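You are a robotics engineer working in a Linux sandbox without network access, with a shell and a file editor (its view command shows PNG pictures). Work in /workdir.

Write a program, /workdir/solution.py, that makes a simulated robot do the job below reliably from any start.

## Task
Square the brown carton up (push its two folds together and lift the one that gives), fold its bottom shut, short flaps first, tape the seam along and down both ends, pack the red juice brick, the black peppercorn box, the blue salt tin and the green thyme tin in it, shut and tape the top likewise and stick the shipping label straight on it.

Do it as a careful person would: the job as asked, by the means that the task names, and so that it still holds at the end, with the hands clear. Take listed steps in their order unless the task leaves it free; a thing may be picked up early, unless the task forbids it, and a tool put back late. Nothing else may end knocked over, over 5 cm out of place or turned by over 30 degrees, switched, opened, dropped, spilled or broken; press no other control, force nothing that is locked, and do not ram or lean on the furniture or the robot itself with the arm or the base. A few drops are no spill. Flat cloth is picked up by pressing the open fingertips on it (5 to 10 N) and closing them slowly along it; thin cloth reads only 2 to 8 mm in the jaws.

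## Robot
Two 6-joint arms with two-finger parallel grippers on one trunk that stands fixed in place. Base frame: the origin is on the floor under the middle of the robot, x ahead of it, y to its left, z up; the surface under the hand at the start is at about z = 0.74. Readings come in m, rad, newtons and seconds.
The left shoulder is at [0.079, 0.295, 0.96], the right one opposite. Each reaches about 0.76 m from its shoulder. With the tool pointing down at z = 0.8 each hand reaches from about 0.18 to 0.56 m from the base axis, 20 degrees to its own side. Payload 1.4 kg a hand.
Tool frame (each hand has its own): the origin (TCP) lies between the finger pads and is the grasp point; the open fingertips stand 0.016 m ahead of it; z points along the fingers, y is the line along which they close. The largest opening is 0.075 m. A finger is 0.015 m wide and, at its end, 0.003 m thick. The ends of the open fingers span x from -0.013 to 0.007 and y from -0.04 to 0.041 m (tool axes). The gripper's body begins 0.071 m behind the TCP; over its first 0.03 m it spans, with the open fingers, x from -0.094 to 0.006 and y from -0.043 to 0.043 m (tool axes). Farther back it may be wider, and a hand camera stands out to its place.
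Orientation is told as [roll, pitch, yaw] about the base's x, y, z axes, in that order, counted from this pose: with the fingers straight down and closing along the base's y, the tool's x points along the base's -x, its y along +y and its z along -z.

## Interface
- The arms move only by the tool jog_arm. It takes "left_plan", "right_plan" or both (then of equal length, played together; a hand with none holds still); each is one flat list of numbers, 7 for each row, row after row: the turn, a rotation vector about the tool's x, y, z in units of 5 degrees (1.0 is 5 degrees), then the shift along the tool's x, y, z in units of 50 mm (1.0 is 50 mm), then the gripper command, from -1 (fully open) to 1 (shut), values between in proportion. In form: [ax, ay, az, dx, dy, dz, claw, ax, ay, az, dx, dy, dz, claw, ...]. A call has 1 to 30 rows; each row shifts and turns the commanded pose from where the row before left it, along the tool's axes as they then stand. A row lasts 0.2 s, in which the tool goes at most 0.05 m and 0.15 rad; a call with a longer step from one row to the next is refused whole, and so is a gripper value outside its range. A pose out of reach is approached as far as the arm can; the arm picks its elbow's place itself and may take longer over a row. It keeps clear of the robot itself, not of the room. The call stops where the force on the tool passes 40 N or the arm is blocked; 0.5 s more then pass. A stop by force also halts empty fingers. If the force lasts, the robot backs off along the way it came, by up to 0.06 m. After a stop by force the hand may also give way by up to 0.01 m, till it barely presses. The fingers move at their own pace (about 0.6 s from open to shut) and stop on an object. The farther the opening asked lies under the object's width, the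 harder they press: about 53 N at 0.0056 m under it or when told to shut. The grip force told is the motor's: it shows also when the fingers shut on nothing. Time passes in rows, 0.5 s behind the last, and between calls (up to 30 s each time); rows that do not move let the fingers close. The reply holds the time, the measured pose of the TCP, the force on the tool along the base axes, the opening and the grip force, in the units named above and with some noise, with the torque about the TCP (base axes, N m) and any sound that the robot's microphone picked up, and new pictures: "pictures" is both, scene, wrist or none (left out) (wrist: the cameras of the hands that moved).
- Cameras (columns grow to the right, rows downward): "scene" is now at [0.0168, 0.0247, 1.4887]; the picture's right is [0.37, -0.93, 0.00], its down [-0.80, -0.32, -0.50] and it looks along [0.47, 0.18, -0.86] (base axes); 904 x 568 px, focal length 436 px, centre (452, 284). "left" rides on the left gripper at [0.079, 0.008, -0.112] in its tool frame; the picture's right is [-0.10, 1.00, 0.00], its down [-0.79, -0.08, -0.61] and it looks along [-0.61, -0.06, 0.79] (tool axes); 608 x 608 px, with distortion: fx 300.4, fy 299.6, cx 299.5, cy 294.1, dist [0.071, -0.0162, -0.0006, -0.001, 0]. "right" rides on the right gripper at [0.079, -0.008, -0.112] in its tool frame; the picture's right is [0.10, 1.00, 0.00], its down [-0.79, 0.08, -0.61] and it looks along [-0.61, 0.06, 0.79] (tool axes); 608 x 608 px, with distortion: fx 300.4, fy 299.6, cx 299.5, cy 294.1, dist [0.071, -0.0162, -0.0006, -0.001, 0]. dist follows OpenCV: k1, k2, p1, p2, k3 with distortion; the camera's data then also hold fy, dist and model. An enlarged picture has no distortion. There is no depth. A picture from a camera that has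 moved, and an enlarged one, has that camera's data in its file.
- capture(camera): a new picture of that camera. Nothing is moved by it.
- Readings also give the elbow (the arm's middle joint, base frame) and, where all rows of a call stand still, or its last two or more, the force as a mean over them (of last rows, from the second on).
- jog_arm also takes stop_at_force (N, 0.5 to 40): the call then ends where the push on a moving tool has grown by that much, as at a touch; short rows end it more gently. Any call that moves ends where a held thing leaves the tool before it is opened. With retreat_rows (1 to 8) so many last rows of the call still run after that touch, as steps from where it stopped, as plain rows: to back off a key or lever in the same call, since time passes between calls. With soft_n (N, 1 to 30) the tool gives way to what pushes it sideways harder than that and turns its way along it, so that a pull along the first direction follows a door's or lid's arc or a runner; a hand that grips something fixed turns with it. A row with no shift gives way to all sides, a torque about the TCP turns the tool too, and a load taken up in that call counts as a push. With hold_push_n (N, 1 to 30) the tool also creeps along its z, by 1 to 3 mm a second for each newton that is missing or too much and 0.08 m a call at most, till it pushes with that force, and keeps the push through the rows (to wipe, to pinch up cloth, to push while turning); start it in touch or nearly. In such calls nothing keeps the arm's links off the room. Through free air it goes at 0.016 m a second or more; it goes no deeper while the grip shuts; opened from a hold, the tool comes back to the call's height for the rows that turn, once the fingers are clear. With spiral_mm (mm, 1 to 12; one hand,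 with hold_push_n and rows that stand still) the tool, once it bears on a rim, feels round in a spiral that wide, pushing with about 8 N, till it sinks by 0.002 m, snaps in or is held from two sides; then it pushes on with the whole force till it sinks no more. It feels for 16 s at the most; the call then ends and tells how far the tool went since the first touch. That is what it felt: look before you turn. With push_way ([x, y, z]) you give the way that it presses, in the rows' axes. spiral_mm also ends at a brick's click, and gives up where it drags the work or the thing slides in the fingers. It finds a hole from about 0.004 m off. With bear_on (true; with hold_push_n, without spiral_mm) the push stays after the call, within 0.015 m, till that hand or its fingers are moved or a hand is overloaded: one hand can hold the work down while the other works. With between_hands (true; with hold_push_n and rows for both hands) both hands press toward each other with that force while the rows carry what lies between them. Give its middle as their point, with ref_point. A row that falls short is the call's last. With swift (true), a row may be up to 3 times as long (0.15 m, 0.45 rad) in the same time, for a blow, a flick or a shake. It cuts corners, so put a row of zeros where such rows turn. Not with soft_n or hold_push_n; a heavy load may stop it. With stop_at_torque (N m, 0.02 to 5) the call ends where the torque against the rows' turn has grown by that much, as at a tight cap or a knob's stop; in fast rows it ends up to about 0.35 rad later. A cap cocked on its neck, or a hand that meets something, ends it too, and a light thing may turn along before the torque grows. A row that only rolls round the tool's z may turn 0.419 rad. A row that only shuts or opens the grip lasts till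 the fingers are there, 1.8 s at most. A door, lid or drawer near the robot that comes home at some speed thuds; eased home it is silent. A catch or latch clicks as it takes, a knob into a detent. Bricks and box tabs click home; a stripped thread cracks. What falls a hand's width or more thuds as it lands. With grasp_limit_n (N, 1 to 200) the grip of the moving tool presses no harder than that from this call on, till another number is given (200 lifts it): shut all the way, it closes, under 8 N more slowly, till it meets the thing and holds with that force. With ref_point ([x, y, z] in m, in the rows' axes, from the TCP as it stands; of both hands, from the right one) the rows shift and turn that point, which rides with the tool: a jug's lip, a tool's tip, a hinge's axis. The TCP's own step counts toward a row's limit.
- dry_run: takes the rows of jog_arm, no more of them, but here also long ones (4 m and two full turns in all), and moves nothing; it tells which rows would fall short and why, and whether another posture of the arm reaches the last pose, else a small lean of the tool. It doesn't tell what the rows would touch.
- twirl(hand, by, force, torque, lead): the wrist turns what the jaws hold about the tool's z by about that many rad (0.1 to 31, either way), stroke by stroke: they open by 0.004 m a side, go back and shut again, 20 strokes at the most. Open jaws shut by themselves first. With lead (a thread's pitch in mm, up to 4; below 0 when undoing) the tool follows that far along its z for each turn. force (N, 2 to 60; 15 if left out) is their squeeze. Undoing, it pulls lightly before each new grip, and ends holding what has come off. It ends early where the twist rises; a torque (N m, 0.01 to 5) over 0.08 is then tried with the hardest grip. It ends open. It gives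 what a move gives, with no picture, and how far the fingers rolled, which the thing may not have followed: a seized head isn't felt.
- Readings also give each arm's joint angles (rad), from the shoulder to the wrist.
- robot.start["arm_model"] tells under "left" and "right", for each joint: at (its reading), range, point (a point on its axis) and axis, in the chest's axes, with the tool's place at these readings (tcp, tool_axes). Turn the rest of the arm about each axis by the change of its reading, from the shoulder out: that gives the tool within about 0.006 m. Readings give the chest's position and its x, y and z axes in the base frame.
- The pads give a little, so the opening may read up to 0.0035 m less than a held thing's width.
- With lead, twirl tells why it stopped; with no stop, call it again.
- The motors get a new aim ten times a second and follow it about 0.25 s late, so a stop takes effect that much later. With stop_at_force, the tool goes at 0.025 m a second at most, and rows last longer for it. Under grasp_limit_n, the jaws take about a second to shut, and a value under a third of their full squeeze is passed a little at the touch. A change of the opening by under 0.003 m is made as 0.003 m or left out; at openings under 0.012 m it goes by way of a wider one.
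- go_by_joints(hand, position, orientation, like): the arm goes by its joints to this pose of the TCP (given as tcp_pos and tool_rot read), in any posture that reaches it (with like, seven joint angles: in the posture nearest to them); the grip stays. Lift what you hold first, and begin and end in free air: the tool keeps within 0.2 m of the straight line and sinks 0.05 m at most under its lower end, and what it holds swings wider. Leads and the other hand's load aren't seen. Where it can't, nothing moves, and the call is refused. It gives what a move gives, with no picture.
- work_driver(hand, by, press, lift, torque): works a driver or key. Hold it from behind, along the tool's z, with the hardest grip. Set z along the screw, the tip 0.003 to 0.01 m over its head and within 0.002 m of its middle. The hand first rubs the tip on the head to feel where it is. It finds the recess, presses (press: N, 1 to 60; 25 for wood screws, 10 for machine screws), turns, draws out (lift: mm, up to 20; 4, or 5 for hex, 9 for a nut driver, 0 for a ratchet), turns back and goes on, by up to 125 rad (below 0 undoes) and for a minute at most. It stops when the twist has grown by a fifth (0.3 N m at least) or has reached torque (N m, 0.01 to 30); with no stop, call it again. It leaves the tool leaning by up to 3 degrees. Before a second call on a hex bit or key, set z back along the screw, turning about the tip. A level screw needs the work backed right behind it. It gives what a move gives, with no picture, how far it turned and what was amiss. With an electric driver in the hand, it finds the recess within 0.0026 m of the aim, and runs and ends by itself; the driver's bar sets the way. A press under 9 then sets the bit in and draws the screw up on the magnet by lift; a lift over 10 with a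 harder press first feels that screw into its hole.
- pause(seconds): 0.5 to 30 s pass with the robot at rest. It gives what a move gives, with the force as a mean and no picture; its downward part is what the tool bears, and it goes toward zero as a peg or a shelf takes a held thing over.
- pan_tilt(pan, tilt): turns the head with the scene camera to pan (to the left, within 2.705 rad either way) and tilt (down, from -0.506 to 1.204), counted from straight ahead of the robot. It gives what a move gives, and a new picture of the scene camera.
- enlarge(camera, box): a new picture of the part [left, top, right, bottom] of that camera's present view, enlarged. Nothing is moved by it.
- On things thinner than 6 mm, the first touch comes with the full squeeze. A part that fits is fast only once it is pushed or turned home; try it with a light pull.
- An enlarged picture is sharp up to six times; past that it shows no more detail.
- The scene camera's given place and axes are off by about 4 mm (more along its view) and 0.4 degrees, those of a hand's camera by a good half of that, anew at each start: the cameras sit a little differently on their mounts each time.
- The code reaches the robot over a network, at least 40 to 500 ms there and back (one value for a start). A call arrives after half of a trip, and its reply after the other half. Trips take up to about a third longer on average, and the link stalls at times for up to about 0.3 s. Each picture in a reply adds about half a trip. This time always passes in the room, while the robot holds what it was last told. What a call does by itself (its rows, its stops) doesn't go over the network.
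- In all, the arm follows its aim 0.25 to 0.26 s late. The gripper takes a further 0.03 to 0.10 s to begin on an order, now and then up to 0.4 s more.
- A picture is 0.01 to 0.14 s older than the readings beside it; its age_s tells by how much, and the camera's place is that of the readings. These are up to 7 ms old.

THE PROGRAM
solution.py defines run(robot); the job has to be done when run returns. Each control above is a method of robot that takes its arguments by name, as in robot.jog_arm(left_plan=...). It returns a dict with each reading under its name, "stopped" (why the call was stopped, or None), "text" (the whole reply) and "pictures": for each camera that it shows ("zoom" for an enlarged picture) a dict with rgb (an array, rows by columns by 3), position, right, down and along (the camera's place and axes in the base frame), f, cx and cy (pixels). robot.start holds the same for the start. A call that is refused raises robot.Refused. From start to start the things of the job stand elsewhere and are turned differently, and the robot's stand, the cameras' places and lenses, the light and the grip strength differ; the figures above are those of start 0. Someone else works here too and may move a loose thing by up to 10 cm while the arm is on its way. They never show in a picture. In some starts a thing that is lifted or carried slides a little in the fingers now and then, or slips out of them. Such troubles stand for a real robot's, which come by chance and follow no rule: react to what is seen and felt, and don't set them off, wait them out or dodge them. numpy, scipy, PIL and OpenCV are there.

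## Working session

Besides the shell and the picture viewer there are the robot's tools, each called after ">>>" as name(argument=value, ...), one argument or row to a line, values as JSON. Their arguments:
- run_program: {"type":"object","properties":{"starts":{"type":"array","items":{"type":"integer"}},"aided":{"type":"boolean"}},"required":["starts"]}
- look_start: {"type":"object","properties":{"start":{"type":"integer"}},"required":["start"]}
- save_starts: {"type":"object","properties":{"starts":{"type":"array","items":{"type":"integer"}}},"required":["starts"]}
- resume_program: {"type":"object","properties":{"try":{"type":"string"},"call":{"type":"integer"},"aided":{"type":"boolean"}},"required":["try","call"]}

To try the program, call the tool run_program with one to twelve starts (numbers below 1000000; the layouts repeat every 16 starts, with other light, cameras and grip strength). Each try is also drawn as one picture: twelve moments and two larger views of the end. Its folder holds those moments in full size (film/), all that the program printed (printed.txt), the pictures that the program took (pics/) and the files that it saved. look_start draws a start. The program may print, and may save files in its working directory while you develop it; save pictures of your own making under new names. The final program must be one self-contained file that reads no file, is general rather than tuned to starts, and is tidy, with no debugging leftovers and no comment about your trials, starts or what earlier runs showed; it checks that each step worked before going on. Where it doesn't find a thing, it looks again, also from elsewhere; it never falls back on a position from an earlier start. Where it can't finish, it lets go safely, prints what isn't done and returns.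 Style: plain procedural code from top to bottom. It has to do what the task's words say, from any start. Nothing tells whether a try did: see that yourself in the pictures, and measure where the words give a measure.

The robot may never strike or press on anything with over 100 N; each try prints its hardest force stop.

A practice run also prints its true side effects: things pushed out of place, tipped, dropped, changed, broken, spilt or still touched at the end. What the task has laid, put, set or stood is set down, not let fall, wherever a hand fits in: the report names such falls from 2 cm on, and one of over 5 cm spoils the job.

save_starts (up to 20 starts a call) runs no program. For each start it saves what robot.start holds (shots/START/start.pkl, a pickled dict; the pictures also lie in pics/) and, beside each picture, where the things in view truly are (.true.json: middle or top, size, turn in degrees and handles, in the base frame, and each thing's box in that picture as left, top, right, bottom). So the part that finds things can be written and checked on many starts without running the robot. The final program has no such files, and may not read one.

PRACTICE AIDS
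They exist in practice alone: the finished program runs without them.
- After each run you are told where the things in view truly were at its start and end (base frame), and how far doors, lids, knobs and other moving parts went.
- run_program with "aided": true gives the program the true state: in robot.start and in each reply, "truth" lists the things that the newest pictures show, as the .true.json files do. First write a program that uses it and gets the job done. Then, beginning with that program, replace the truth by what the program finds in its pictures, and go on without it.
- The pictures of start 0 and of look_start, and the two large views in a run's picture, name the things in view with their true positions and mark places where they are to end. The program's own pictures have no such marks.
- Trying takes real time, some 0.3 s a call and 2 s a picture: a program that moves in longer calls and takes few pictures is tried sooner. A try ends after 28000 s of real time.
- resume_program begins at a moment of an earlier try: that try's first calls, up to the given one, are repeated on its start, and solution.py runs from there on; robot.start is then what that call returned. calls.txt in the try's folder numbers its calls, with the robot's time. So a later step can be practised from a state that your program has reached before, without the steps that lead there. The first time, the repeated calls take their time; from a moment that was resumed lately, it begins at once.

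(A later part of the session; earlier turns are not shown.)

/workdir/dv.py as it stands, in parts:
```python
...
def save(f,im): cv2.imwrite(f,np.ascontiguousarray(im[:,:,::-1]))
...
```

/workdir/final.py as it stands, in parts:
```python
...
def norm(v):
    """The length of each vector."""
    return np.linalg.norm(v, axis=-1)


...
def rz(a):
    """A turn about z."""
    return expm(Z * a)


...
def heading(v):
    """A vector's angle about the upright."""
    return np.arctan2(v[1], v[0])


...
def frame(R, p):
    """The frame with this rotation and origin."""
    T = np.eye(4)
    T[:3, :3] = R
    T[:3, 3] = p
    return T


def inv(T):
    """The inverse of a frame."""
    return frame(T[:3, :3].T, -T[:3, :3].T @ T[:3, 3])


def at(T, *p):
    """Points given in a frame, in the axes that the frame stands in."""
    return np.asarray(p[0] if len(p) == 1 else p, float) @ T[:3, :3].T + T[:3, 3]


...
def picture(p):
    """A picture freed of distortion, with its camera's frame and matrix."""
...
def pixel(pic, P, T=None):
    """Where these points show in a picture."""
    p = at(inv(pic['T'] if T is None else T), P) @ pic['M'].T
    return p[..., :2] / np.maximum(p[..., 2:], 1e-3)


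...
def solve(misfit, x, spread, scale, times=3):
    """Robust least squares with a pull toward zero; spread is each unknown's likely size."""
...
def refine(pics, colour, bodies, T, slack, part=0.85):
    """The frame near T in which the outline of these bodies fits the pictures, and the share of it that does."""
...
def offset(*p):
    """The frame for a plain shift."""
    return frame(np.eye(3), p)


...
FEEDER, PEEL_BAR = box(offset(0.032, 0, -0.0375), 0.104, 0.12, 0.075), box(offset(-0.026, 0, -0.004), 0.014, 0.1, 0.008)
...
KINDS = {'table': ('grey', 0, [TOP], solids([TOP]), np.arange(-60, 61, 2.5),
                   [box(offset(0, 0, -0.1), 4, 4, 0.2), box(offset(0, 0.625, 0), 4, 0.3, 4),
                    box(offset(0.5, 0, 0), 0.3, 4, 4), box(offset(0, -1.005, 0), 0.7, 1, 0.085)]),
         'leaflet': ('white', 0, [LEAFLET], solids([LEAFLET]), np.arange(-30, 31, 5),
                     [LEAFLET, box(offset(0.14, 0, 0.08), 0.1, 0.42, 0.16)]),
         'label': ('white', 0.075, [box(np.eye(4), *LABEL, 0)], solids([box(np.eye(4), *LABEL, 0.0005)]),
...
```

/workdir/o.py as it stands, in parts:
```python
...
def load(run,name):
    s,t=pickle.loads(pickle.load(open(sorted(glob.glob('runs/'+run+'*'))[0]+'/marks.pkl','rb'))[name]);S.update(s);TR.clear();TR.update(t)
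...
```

```bash
cd /workdir; cat > ends.py <<'E'
import glob,json,sys
from PIL import Image,ImageDraw
run=sys.argv[1];starts=sys.argv[3:];W,H=400,330
im=Image.new('RGB',(4*W,H*len(starts)))
for r,s in enumerate(starts):
    d=f'runs/{run}_start{s}/pics/'
    Z=[(int(f.split('/')[-1].split('_')[0]),json.load(open(f))['f'],f[:-4]+'png') for f in glob.glob(d+'*_zoom.json')];Z.sort()
    packed=[a for a,b in zip(Z,Z[1:]) if b[0]-a[0]==1 and 1.54<a[1]/b[1]<1.61]
    tape=[b for a,b in zip(Z,Z[1:]) if b[0]-a[0]==2 and 1.27<b[1]/a[1]<1.32]
    bot=[t for t in tape if t[0]<packed[0][0]];top=[t for t in tape if t[0]>packed[-1][0]]
    print(s,[t[0] for t in bot],[t[0] for t in packed],[t[0] for t in top])
    for c,z in enumerate((bot[-1],packed[-1],top[-1],Z[-1])):
        p=Image.open(z[2]);w,h=p.size;p=p.crop((w//2-344,0,w//2+344,h)).resize((W,H),Image.LANCZOS);ImageDraw.Draw(p).text((3,3),f'{s} #{z[0]}',fill='yellow');im.paste(p,(c*W,r*H))
im.save(sys.argv[2])
E
python ends.py 124 /tmp/e1.png 336 337 338 339; python ends.py 124 /tmp/e2.png 340 341 342 343; python ends.py 124 /tmp/e3.png 344 345 346 347
```

```text
336 [485] [596, 640, 664, 688] [883]
337 [478] [609, 653, 677, 701] [892]
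338 [594] [720, 773, 797, 821, 1085] []
340 [463] [575, 599, 623, 630, 654] [847]
341 [428, 520] [628, 652, 676, 692, 737] [957]
342 [461] [583, 607, 631, 637, 661, 909] []
344 [789] [910, 934, 959, 968, 996] [1107, 1190]
345 [724] [842, 866, 891, 900, 927] [1084, 1170]
346 [520] [626, 650, 674, 698] [911]
347 [481] [628, 652, 676, 700] [893]Traceback (most recent call last):
  File "/workdir/ends.py", line 12, in <module>
    for c,z in enumerate((bot[-1],packed[-1],top[-1],Z[-1])):
                                             ~~~^^^^
IndexError: list index out of range
Traceback (most recent call last):
  File "/workdir/ends.py", line 12, in <module>
    for c,z in enumerate((bot[-1],packed[-1],top[-1],Z[-1])):
                                             ~~~^^^^
IndexError: list index out of range
```

View /tmp/e1.png

```text
The path /tmp/e1.png does not exist. Please provide a valid path.
```

View /tmp/e2.png

```text
The path /tmp/e2.png does not exist. Please provide a valid path.
```

View /tmp/e3.png

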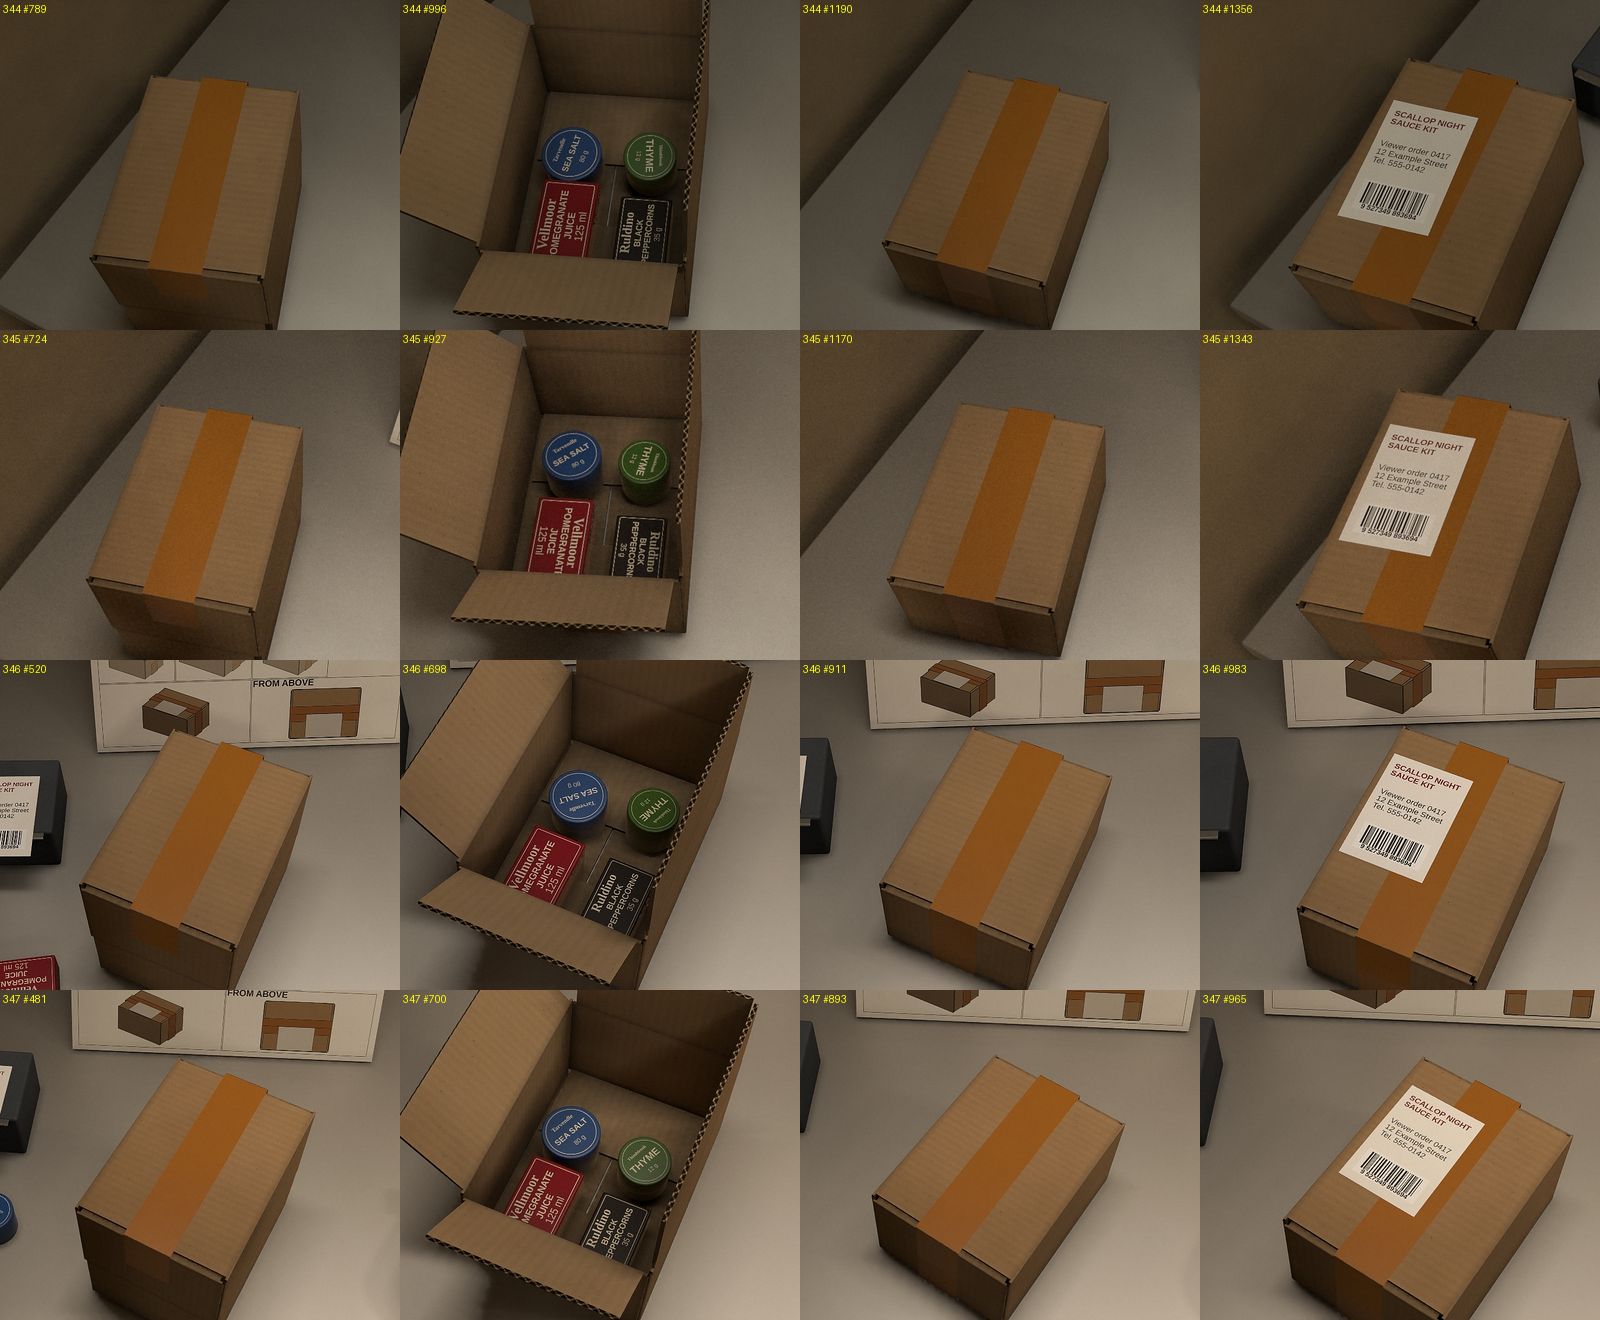

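```bash
cd /workdir; sed -i 's/if b\[0\]-a\[0\]==1 and 1.54<a\[1\]\/b\[1\]<1.61\]/if b[0]-a[0]==1 and 1.54<a[1]\/b[1]<1.61 and a[0]<Z[-1][0]-150]/' ends.py; python ends.py 124 /tmp/e1.png 336 337 338 339; python ends.py 124 /tmp/e2.png 340 341 342 343
```

```text
336 [485] [596, 640, 664, 688] [883]
337 [478] [609, 653, 677, 701] [892]
338 [594] [720, 773, 797, 821] [946, 1027]
339 [496] [608, 632, 656, 680] [894]
340 [463] [575, 599, 623, 630, 654] [847]
341 [428, 520] [628, 652, 676, 692, 737] [957]
342 [461] [583, 607, 631, 637, 661] [877]
343 [565] [670, 694, 718, 742] [938]
```

View /tmp/e1.png

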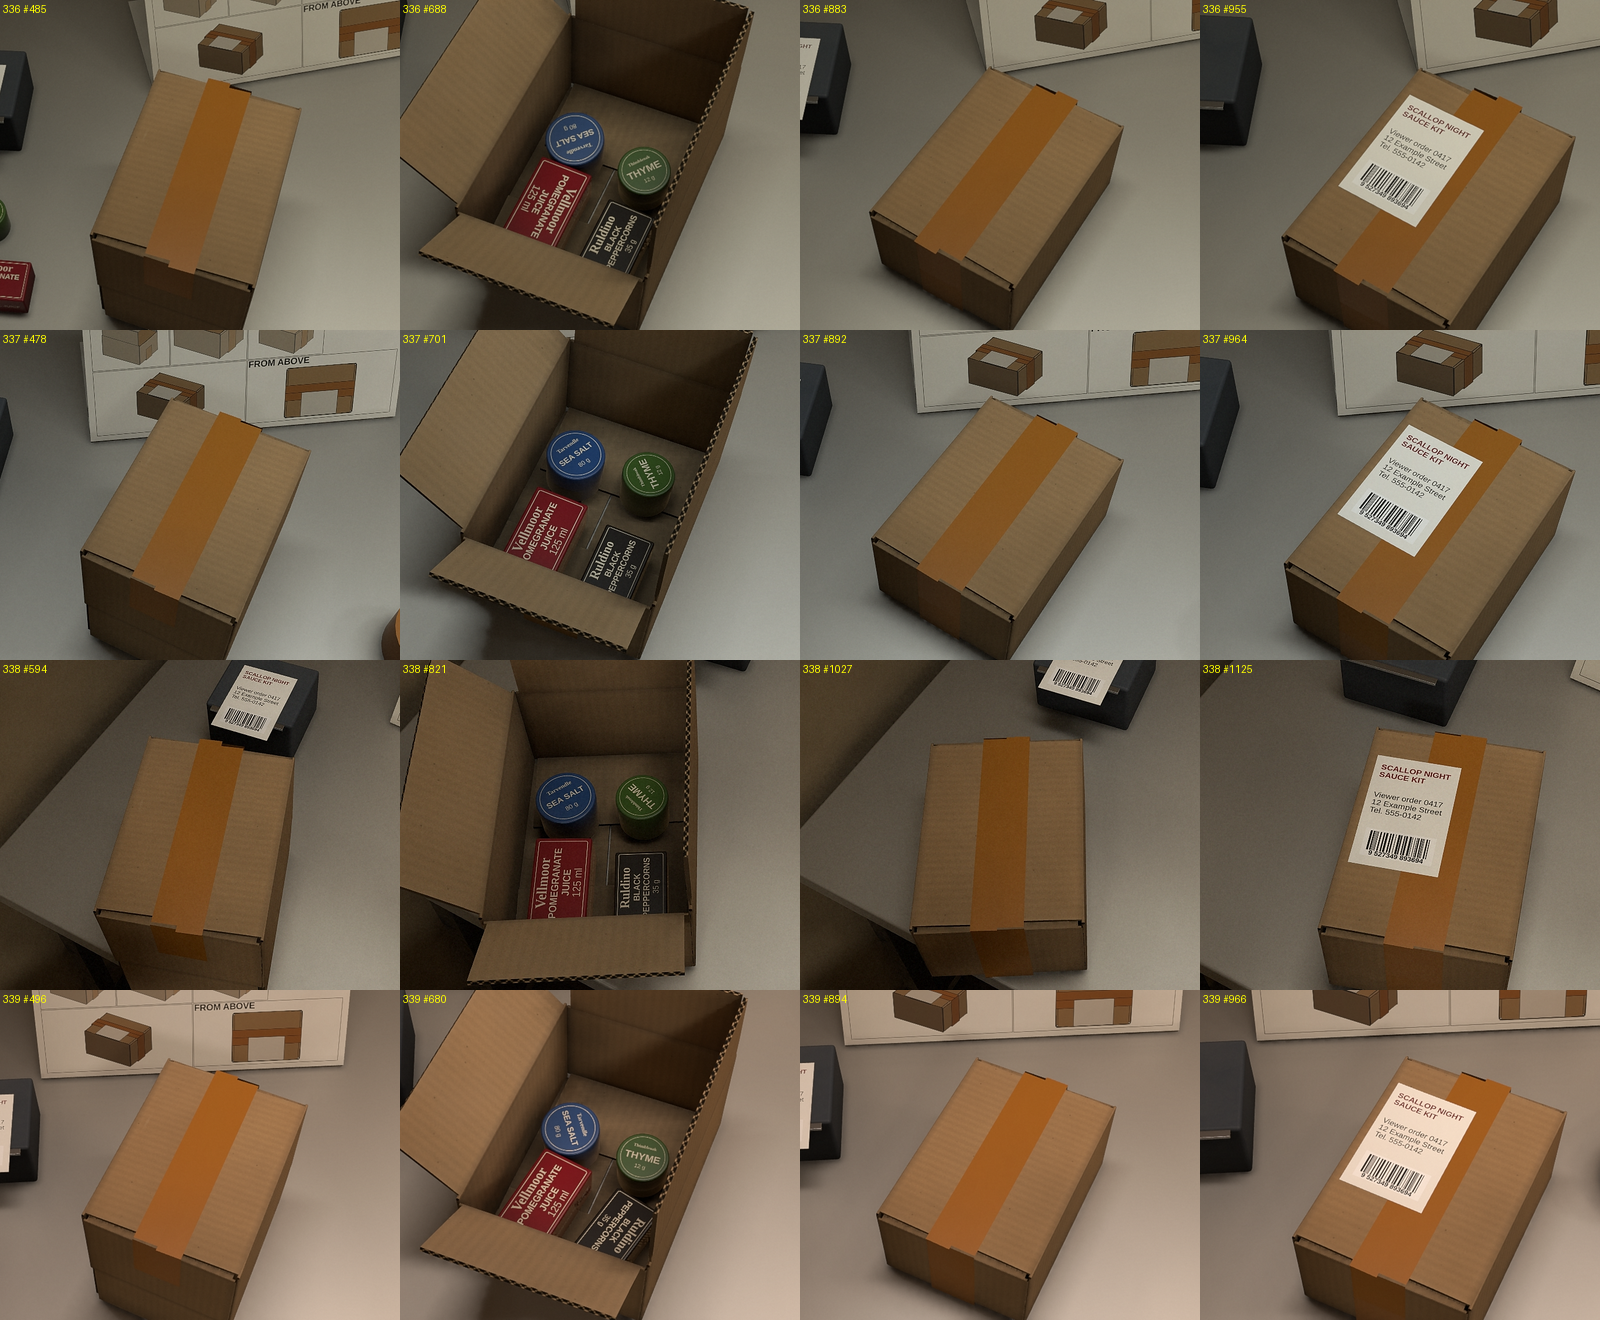

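View /tmp/e2.png

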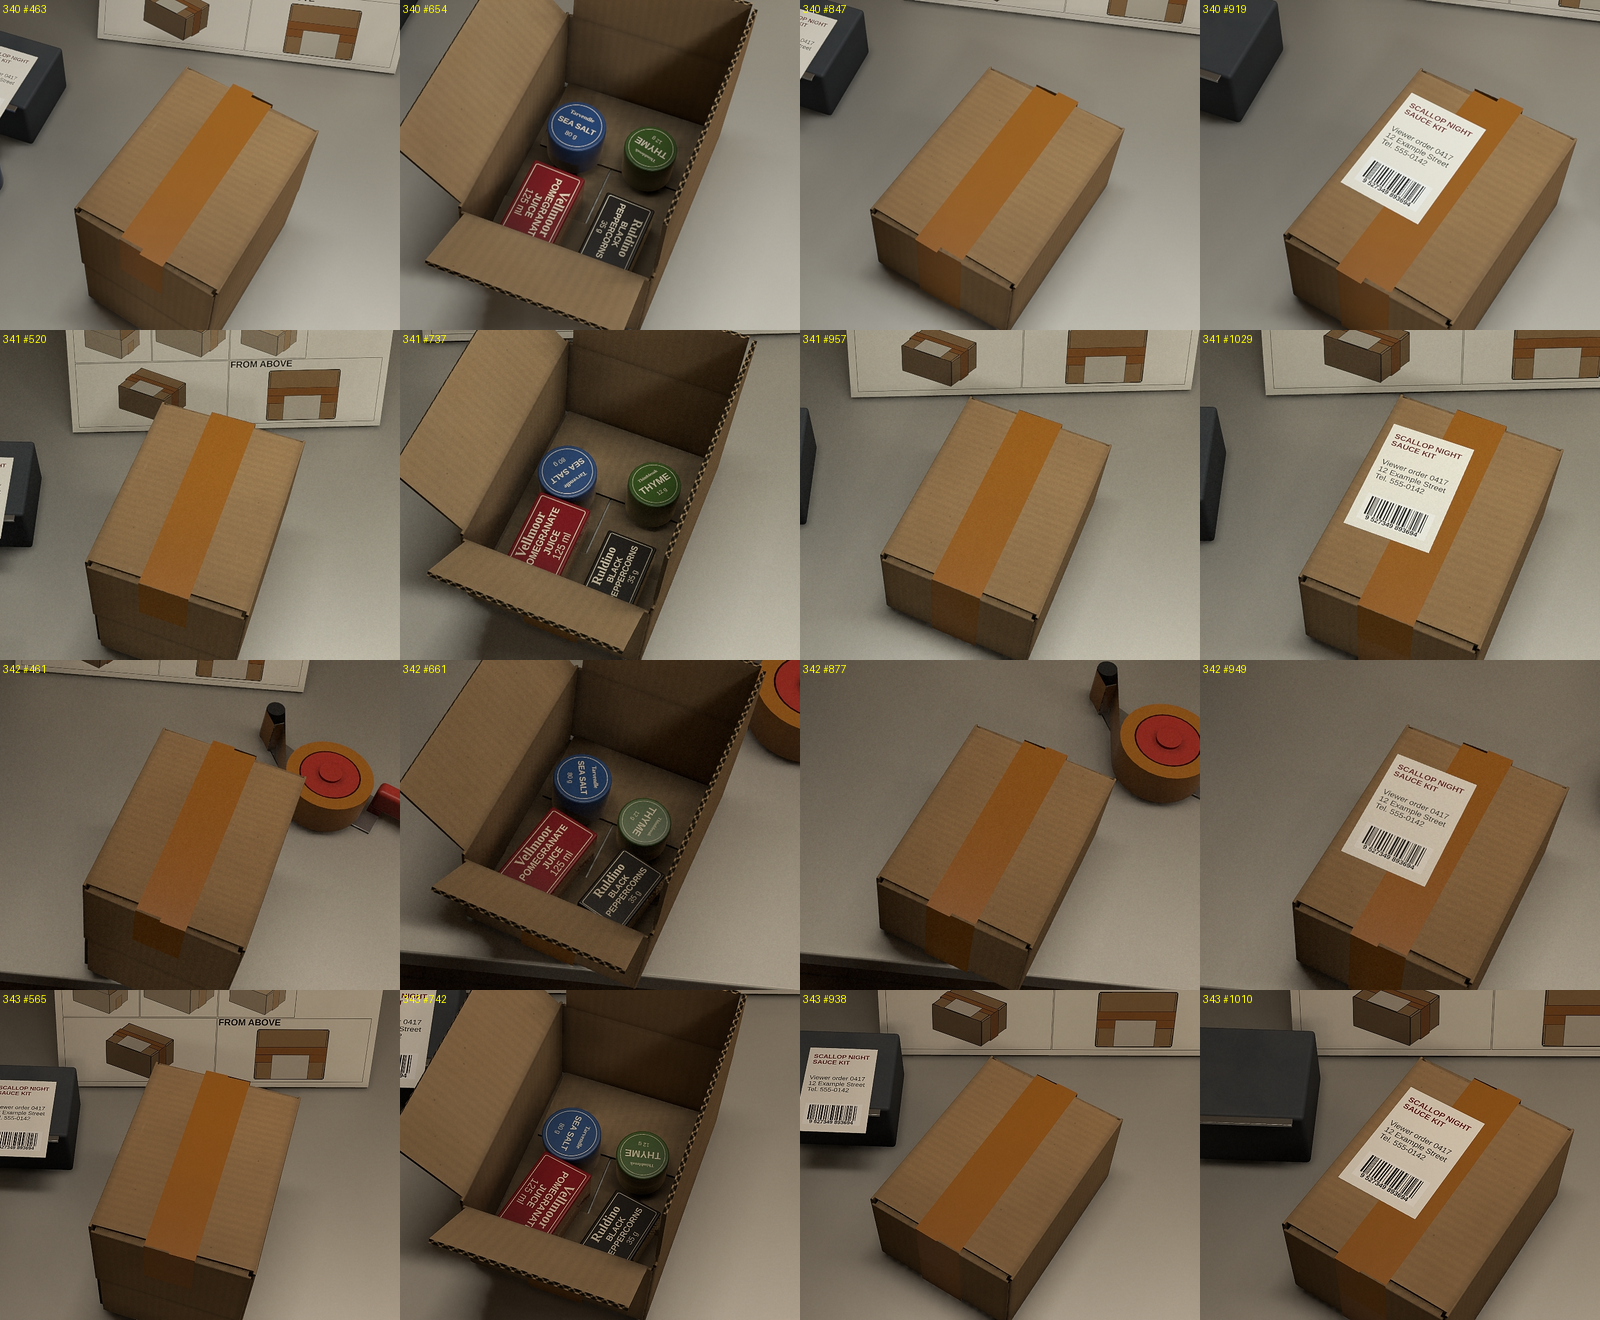

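```bash
cd /workdir; cat > fdr.py <<'E'
import glob,json,sys,numpy as np,cv2,final as F
from PIL import Image,ImageDraw
homes={'338':(0.627,-0.218,-38),'344':(0.495,-0.142,-45),'345':(0.495,-0.141,-45)}
im=Image.new('RGB',(1500,1000))
for c,(s,(x,y,t)) in enumerate(homes.items()):
    fs=sorted(glob.glob(f'runs/124_start{s}/pics/*_scene.json'),key=lambda f:int(f.split('/')[-1].split('_')[0]));j=json.load(open(fs[-1]));j['rgb']=np.array(Image.open(fs[-1][:-4]+'png').convert('RGB'))
    pic=F.picture(j);H=F.frame(F.rz(t*F.DEG),(x,y,0.815));B=[(F.FEEDER[0],F.CORNERS*F.FEEDER[1])]
    T,share=max((F.refine([pic],'black',B,H@F.offset(a,b,0),0.015) for a in (-0.02,0.02) for b in (-0.04,0,0.04)),key=lambda r:r[1])
    d=F.at(F.inv(H),F.at(T,F.FEEDER[0][:3,3]))-F.FEEDER[0][:3,3];print(s,round(share,2),np.round(d*1e3),round(F.norm(d)*1e3),'mm',round(F.heading((F.inv(H)@T)[:3,0])/F.DEG),'deg')
    u=F.pixel(pic,F.at(H,0.03,0,0));p=Image.fromarray(np.clip(j['rgb']*1.5,0,255).astype('uint8')).crop((int(u[0])-70,int(u[1])-70,int(u[0])+70,int(u[1])+70)).resize((500,500),Image.LANCZOS);dr=ImageDraw.Draw(p)
    for G,col in ((H,'cyan'),(T,'yellow')):
        q=(F.pixel(pic,F.at(G@B[0][0],B[0][1]))-u.astype(int)+70.5)*500/140;dr.polygon([tuple(a) for a in cv2.convexHull(q.astype('float32'))[:,0].tolist()],outline=col)
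    im.paste(p,(c*500,0))
for c,s in enumerate(('336','341','346')):
    f=sorted(glob.glob(f'runs/124_start{s}/pics/*_right.png'),key=lambda f:int(f.split('/')[-1].split('_')[0]))[-1];im.paste(Image.open(f'runs/124_start{s}/film.png').crop((760,600,1160,1000)).resize((500,500)),(c*500,500))
im.save('/tmp/f.png')
E
python fdr.py
```

```text
338 0.93 [10. 59.  0.] 60 mm 1 deg
344 0.96 [20. 13.  0.] 24 mm -1 deg
345 0.91 [45.  1.  0.] 45 mm 3 deg
```

View /tmp/f.png

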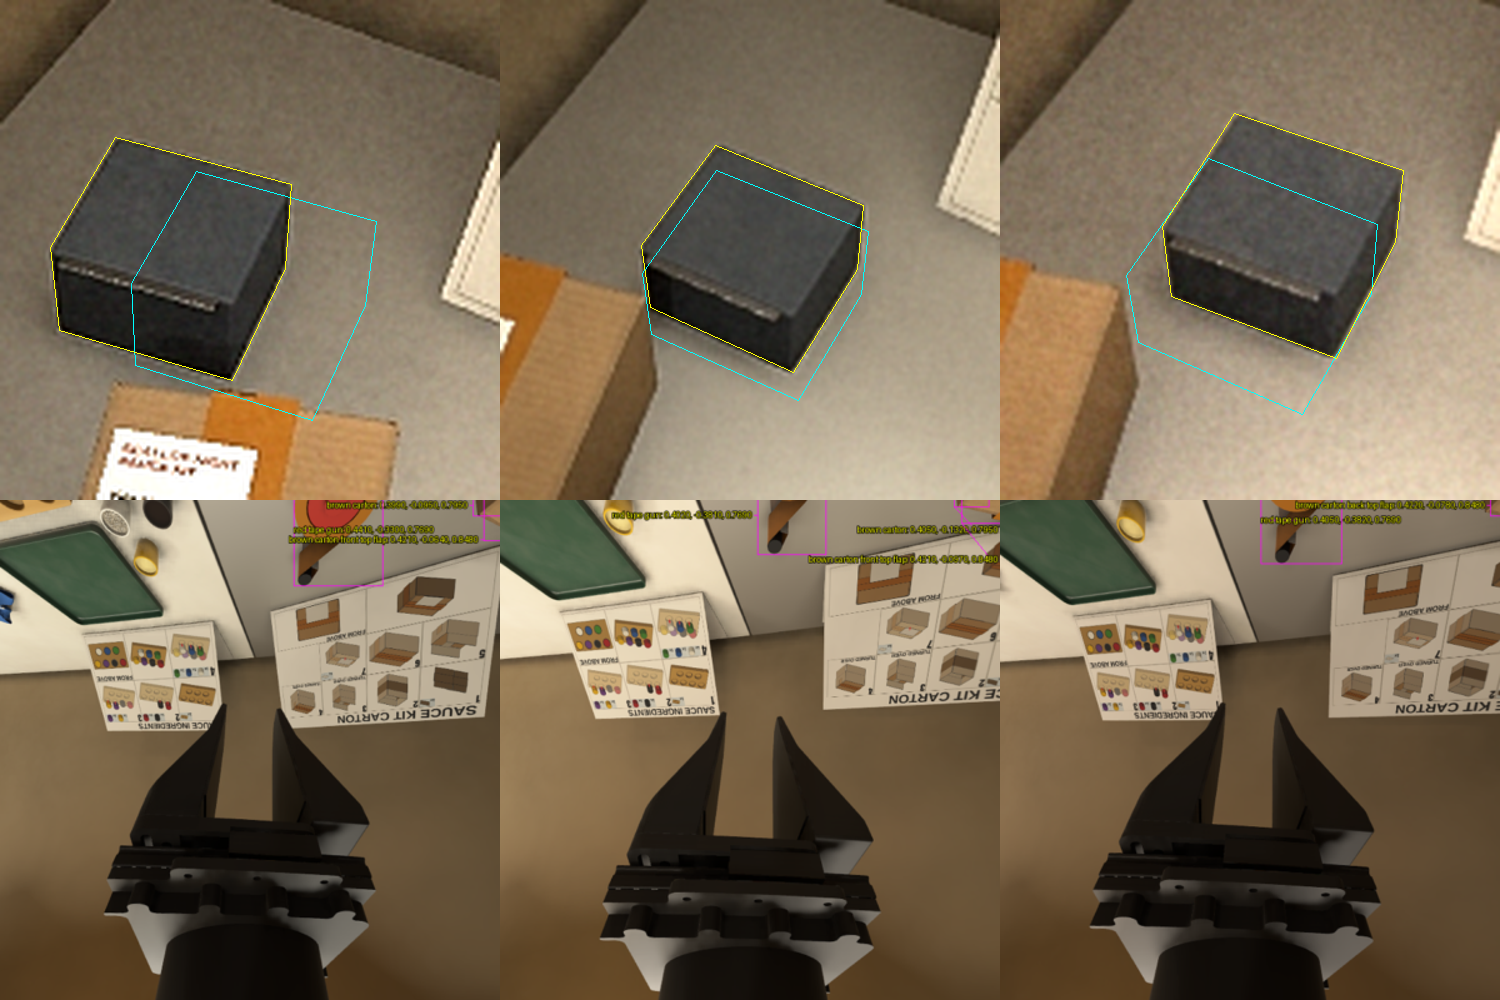

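```bash
cd /workdir; cat > fdr2.py <<'E'
import glob,json,sys,numpy as np,cv2,final as F
from PIL import Image
homes={'338':(0.627,-0.218,-38),'345':(0.495,-0.141,-45),'344':(0.495,-0.142,-45)}
def num(f): return int(f.split('/')[-1].split('_')[0])
def load(f):
    j=json.load(open(f));j['rgb']=np.array(Image.open(f[:-4]+'png').convert('RGB'));return F.picture(j)
B=[(F.FEEDER[0],F.CORNERS*F.FEEDER[1])]
for s,(x,y,t) in homes.items():
    fs=sorted(glob.glob(f'runs/124_start{s}/pics/*_scene.json'),key=num);H=F.frame(F.rz(t*F.DEG),(x,y,0.815));last=H;out=[]
    for f in fs if s=='338' else fs[3:12]+fs[-4:]:
        pic=load(f);T,share=max((F.refine([pic],'black',B,G,0.015) for G in (last,H,H@F.offset(0.02,0.04,0),H@F.offset(0.04,0,0))),key=lambda r:r[1])
        if share>0.6:
            last=T;d=F.at(F.inv(H),F.at(T,F.FEEDER[0][:3,3]))-F.FEEDER[0][:3,3];out.append('%d:(%d,%d,%d°)%.1f'%(num(f),d[0]*1e3,d[1]*1e3,F.heading((F.inv(H)@T)[:3,0])/F.DEG,share))
    print(s,' '.join(out))
E
python fdr2.py
```

```text
338 0:(5,13,0°)0.8 3:(-4,17,0°)0.9 4:(7,11,0°)0.9 5:(2,15,0°)0.9 6:(3,15,0°)0.9 8:(9,9,0°)0.9 10:(6,2,0°)0.9 12:(6,10,0°)0.9 14:(5,13,0°)0.9 15:(0,16,0°)0.9 16:(8,8,0°)0.9 17:(5,13,0°)0.9 93:(5,13,0°)0.9 99:(5,13,0°)0.9 101:(5,13,0°)0.9 103:(5,13,0°)0.9 105:(5,13,0°)0.9 238:(5,59,1°)0.9 253:(5,59,1°)0.9 270:(5,59,1°)0.9 425:(5,58,2°)0.9 465:(6,59,1°)0.7 496:(5,58,1°)0.8 500:(5,58,1°)0.8 514:(5,58,2°)0.7 593:(6,59,1°)0.9 620:(5,59,1°)0.9 634:(6,59,1°)0.7 648:(5,59,1°)0.7 671:(6,59,1°)0.7 694:(6,59,1°)0.8 722:(6,59,1°)0.8 775:(5,59,1°)0.8 799:(5,59,1°)0.8 823:(5,59,1°)0.8 843:(6,59,1°)0.8 860:(5,59,1°)0.9 899:(5,59,1°)0.9 931:(5,59,1°)0.9 945:(5,59,1°)0.9 1026:(5,59,1°)0.9 1059:(5,59,1°)0.9 1070:(5,59,1°)0.9 1101:(10,58,1°)0.9 1124:(10,58,1°)0.9
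345 5:(-2,-3,0°)0.9 6:(-3,-3,1°)0.8 8:(-3,-1,0°)0.7 9:(-4,-2,0°)0.8 11:(-4,-2,1°)0.8 13:(-4,-2,1°)0.9 15:(-3,-3,1°)0.8 16:(-1,-3,0°)0.9 17:(-4,-2,1°)0.8 1287:(43,1,1°)0.9 1319:(44,1,2°)0.9 1342:(44,1,2°)0.9
344 5:(-3,9,0°)0.9 6:(-2,10,0°)0.8 8:(-2,10,0°)0.8 10:(1,11,0°)0.9 12:(1,13,0°)0.9 14:(-2,10,0°)0.8 15:(-4,7,0°)0.9 16:(0,12,0°)0.8 17:(-2,10,0°)0.8 1332:(19,12,0°)1.0 1355:(19,13,0°)1.0
```

```bash
cd /workdir; cat > fdr3.py <<'E'
import glob,json,sys,numpy as np,cv2,final as F
from PIL import Image
homes={'345':(0.495,-0.141,-45),'344':(0.495,-0.142,-45)}
def num(f): return int(f.split('/')[-1].split('_')[0])
def load(f):
    j=json.load(open(f));j['rgb']=np.array(Image.open(f[:-4]+'png').convert('RGB'));return F.picture(j)
for s,(x,y,t) in homes.items():
    fs=sorted(glob.glob(f'runs/124_start{s}/pics/*_zoom.json'),key=num);H=F.frame(F.rz(t*F.DEG),(x,y,0.815));out=[]
    for f in fs:
        j=json.load(open(f))
        if not 1800<j['f']<2400: continue
        pic=load(f);ray=pic['T'][:3,:3]@np.linalg.solve(pic['M'],[452,284,1]);c=pic['T'][:3,3]+ray*(0.778-pic['T'][2,3])/ray[2];G=F.frame(H[:3,:3],(*c[:2],0.815))@F.offset(-0.0135,0,0)
        T,share=max((F.refine([pic],'white',F.KINDS['label'][3],G@F.offset(a,b,0),0.02) for a in (0,-0.03,0.03) for b in (-0.08,-0.04,0,0.04,0.08)),key=lambda r:r[1])
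        if share>0.6:
            d=F.at(F.inv(H),T[:3,3]);out.append('%d:(%d,%d,%d°)'%(num(f),d[0]*1e3,d[1]*1e3,F.heading((F.inv(H)@T)[:3,0])/F.DEG))
    print(s,' '.join(out))
E
timeout 100 python fdr3.py
```

```text
345 190:(25,-4,0°) 215:(28,-68,8°) 221:(28,-68,8°) 241:(34,-169,2°) 247:(34,-169,2°) 267:(37,-269,3°) 272:(37,-269,3°) 289:(43,-353,3°) 1204:(43,-353,3°) 1223:(42,-205,-3°) 1245:(42,-61,0°) 1264:(41,-2,1°) 1265:(41,-2,1°) 1289:(46,-2,1°)
344 260:(23,9,1°) 286:(28,-62,8°) 291:(28,-62,8°) 315:(35,-149,4°) 320:(35,-149,4°) 340:(40,-251,4°) 345:(40,-251,4°) 362:(50,-343,6°) 1224:(50,-343,6°) 1242:(47,-198,-2°) 1262:(49,-103,0°) 1267:(49,-103,0°) 1285:(48,11,2°) 1302:(20,11,0°) 1303:(20,11,0°) 1307:(21,11,0°)
```

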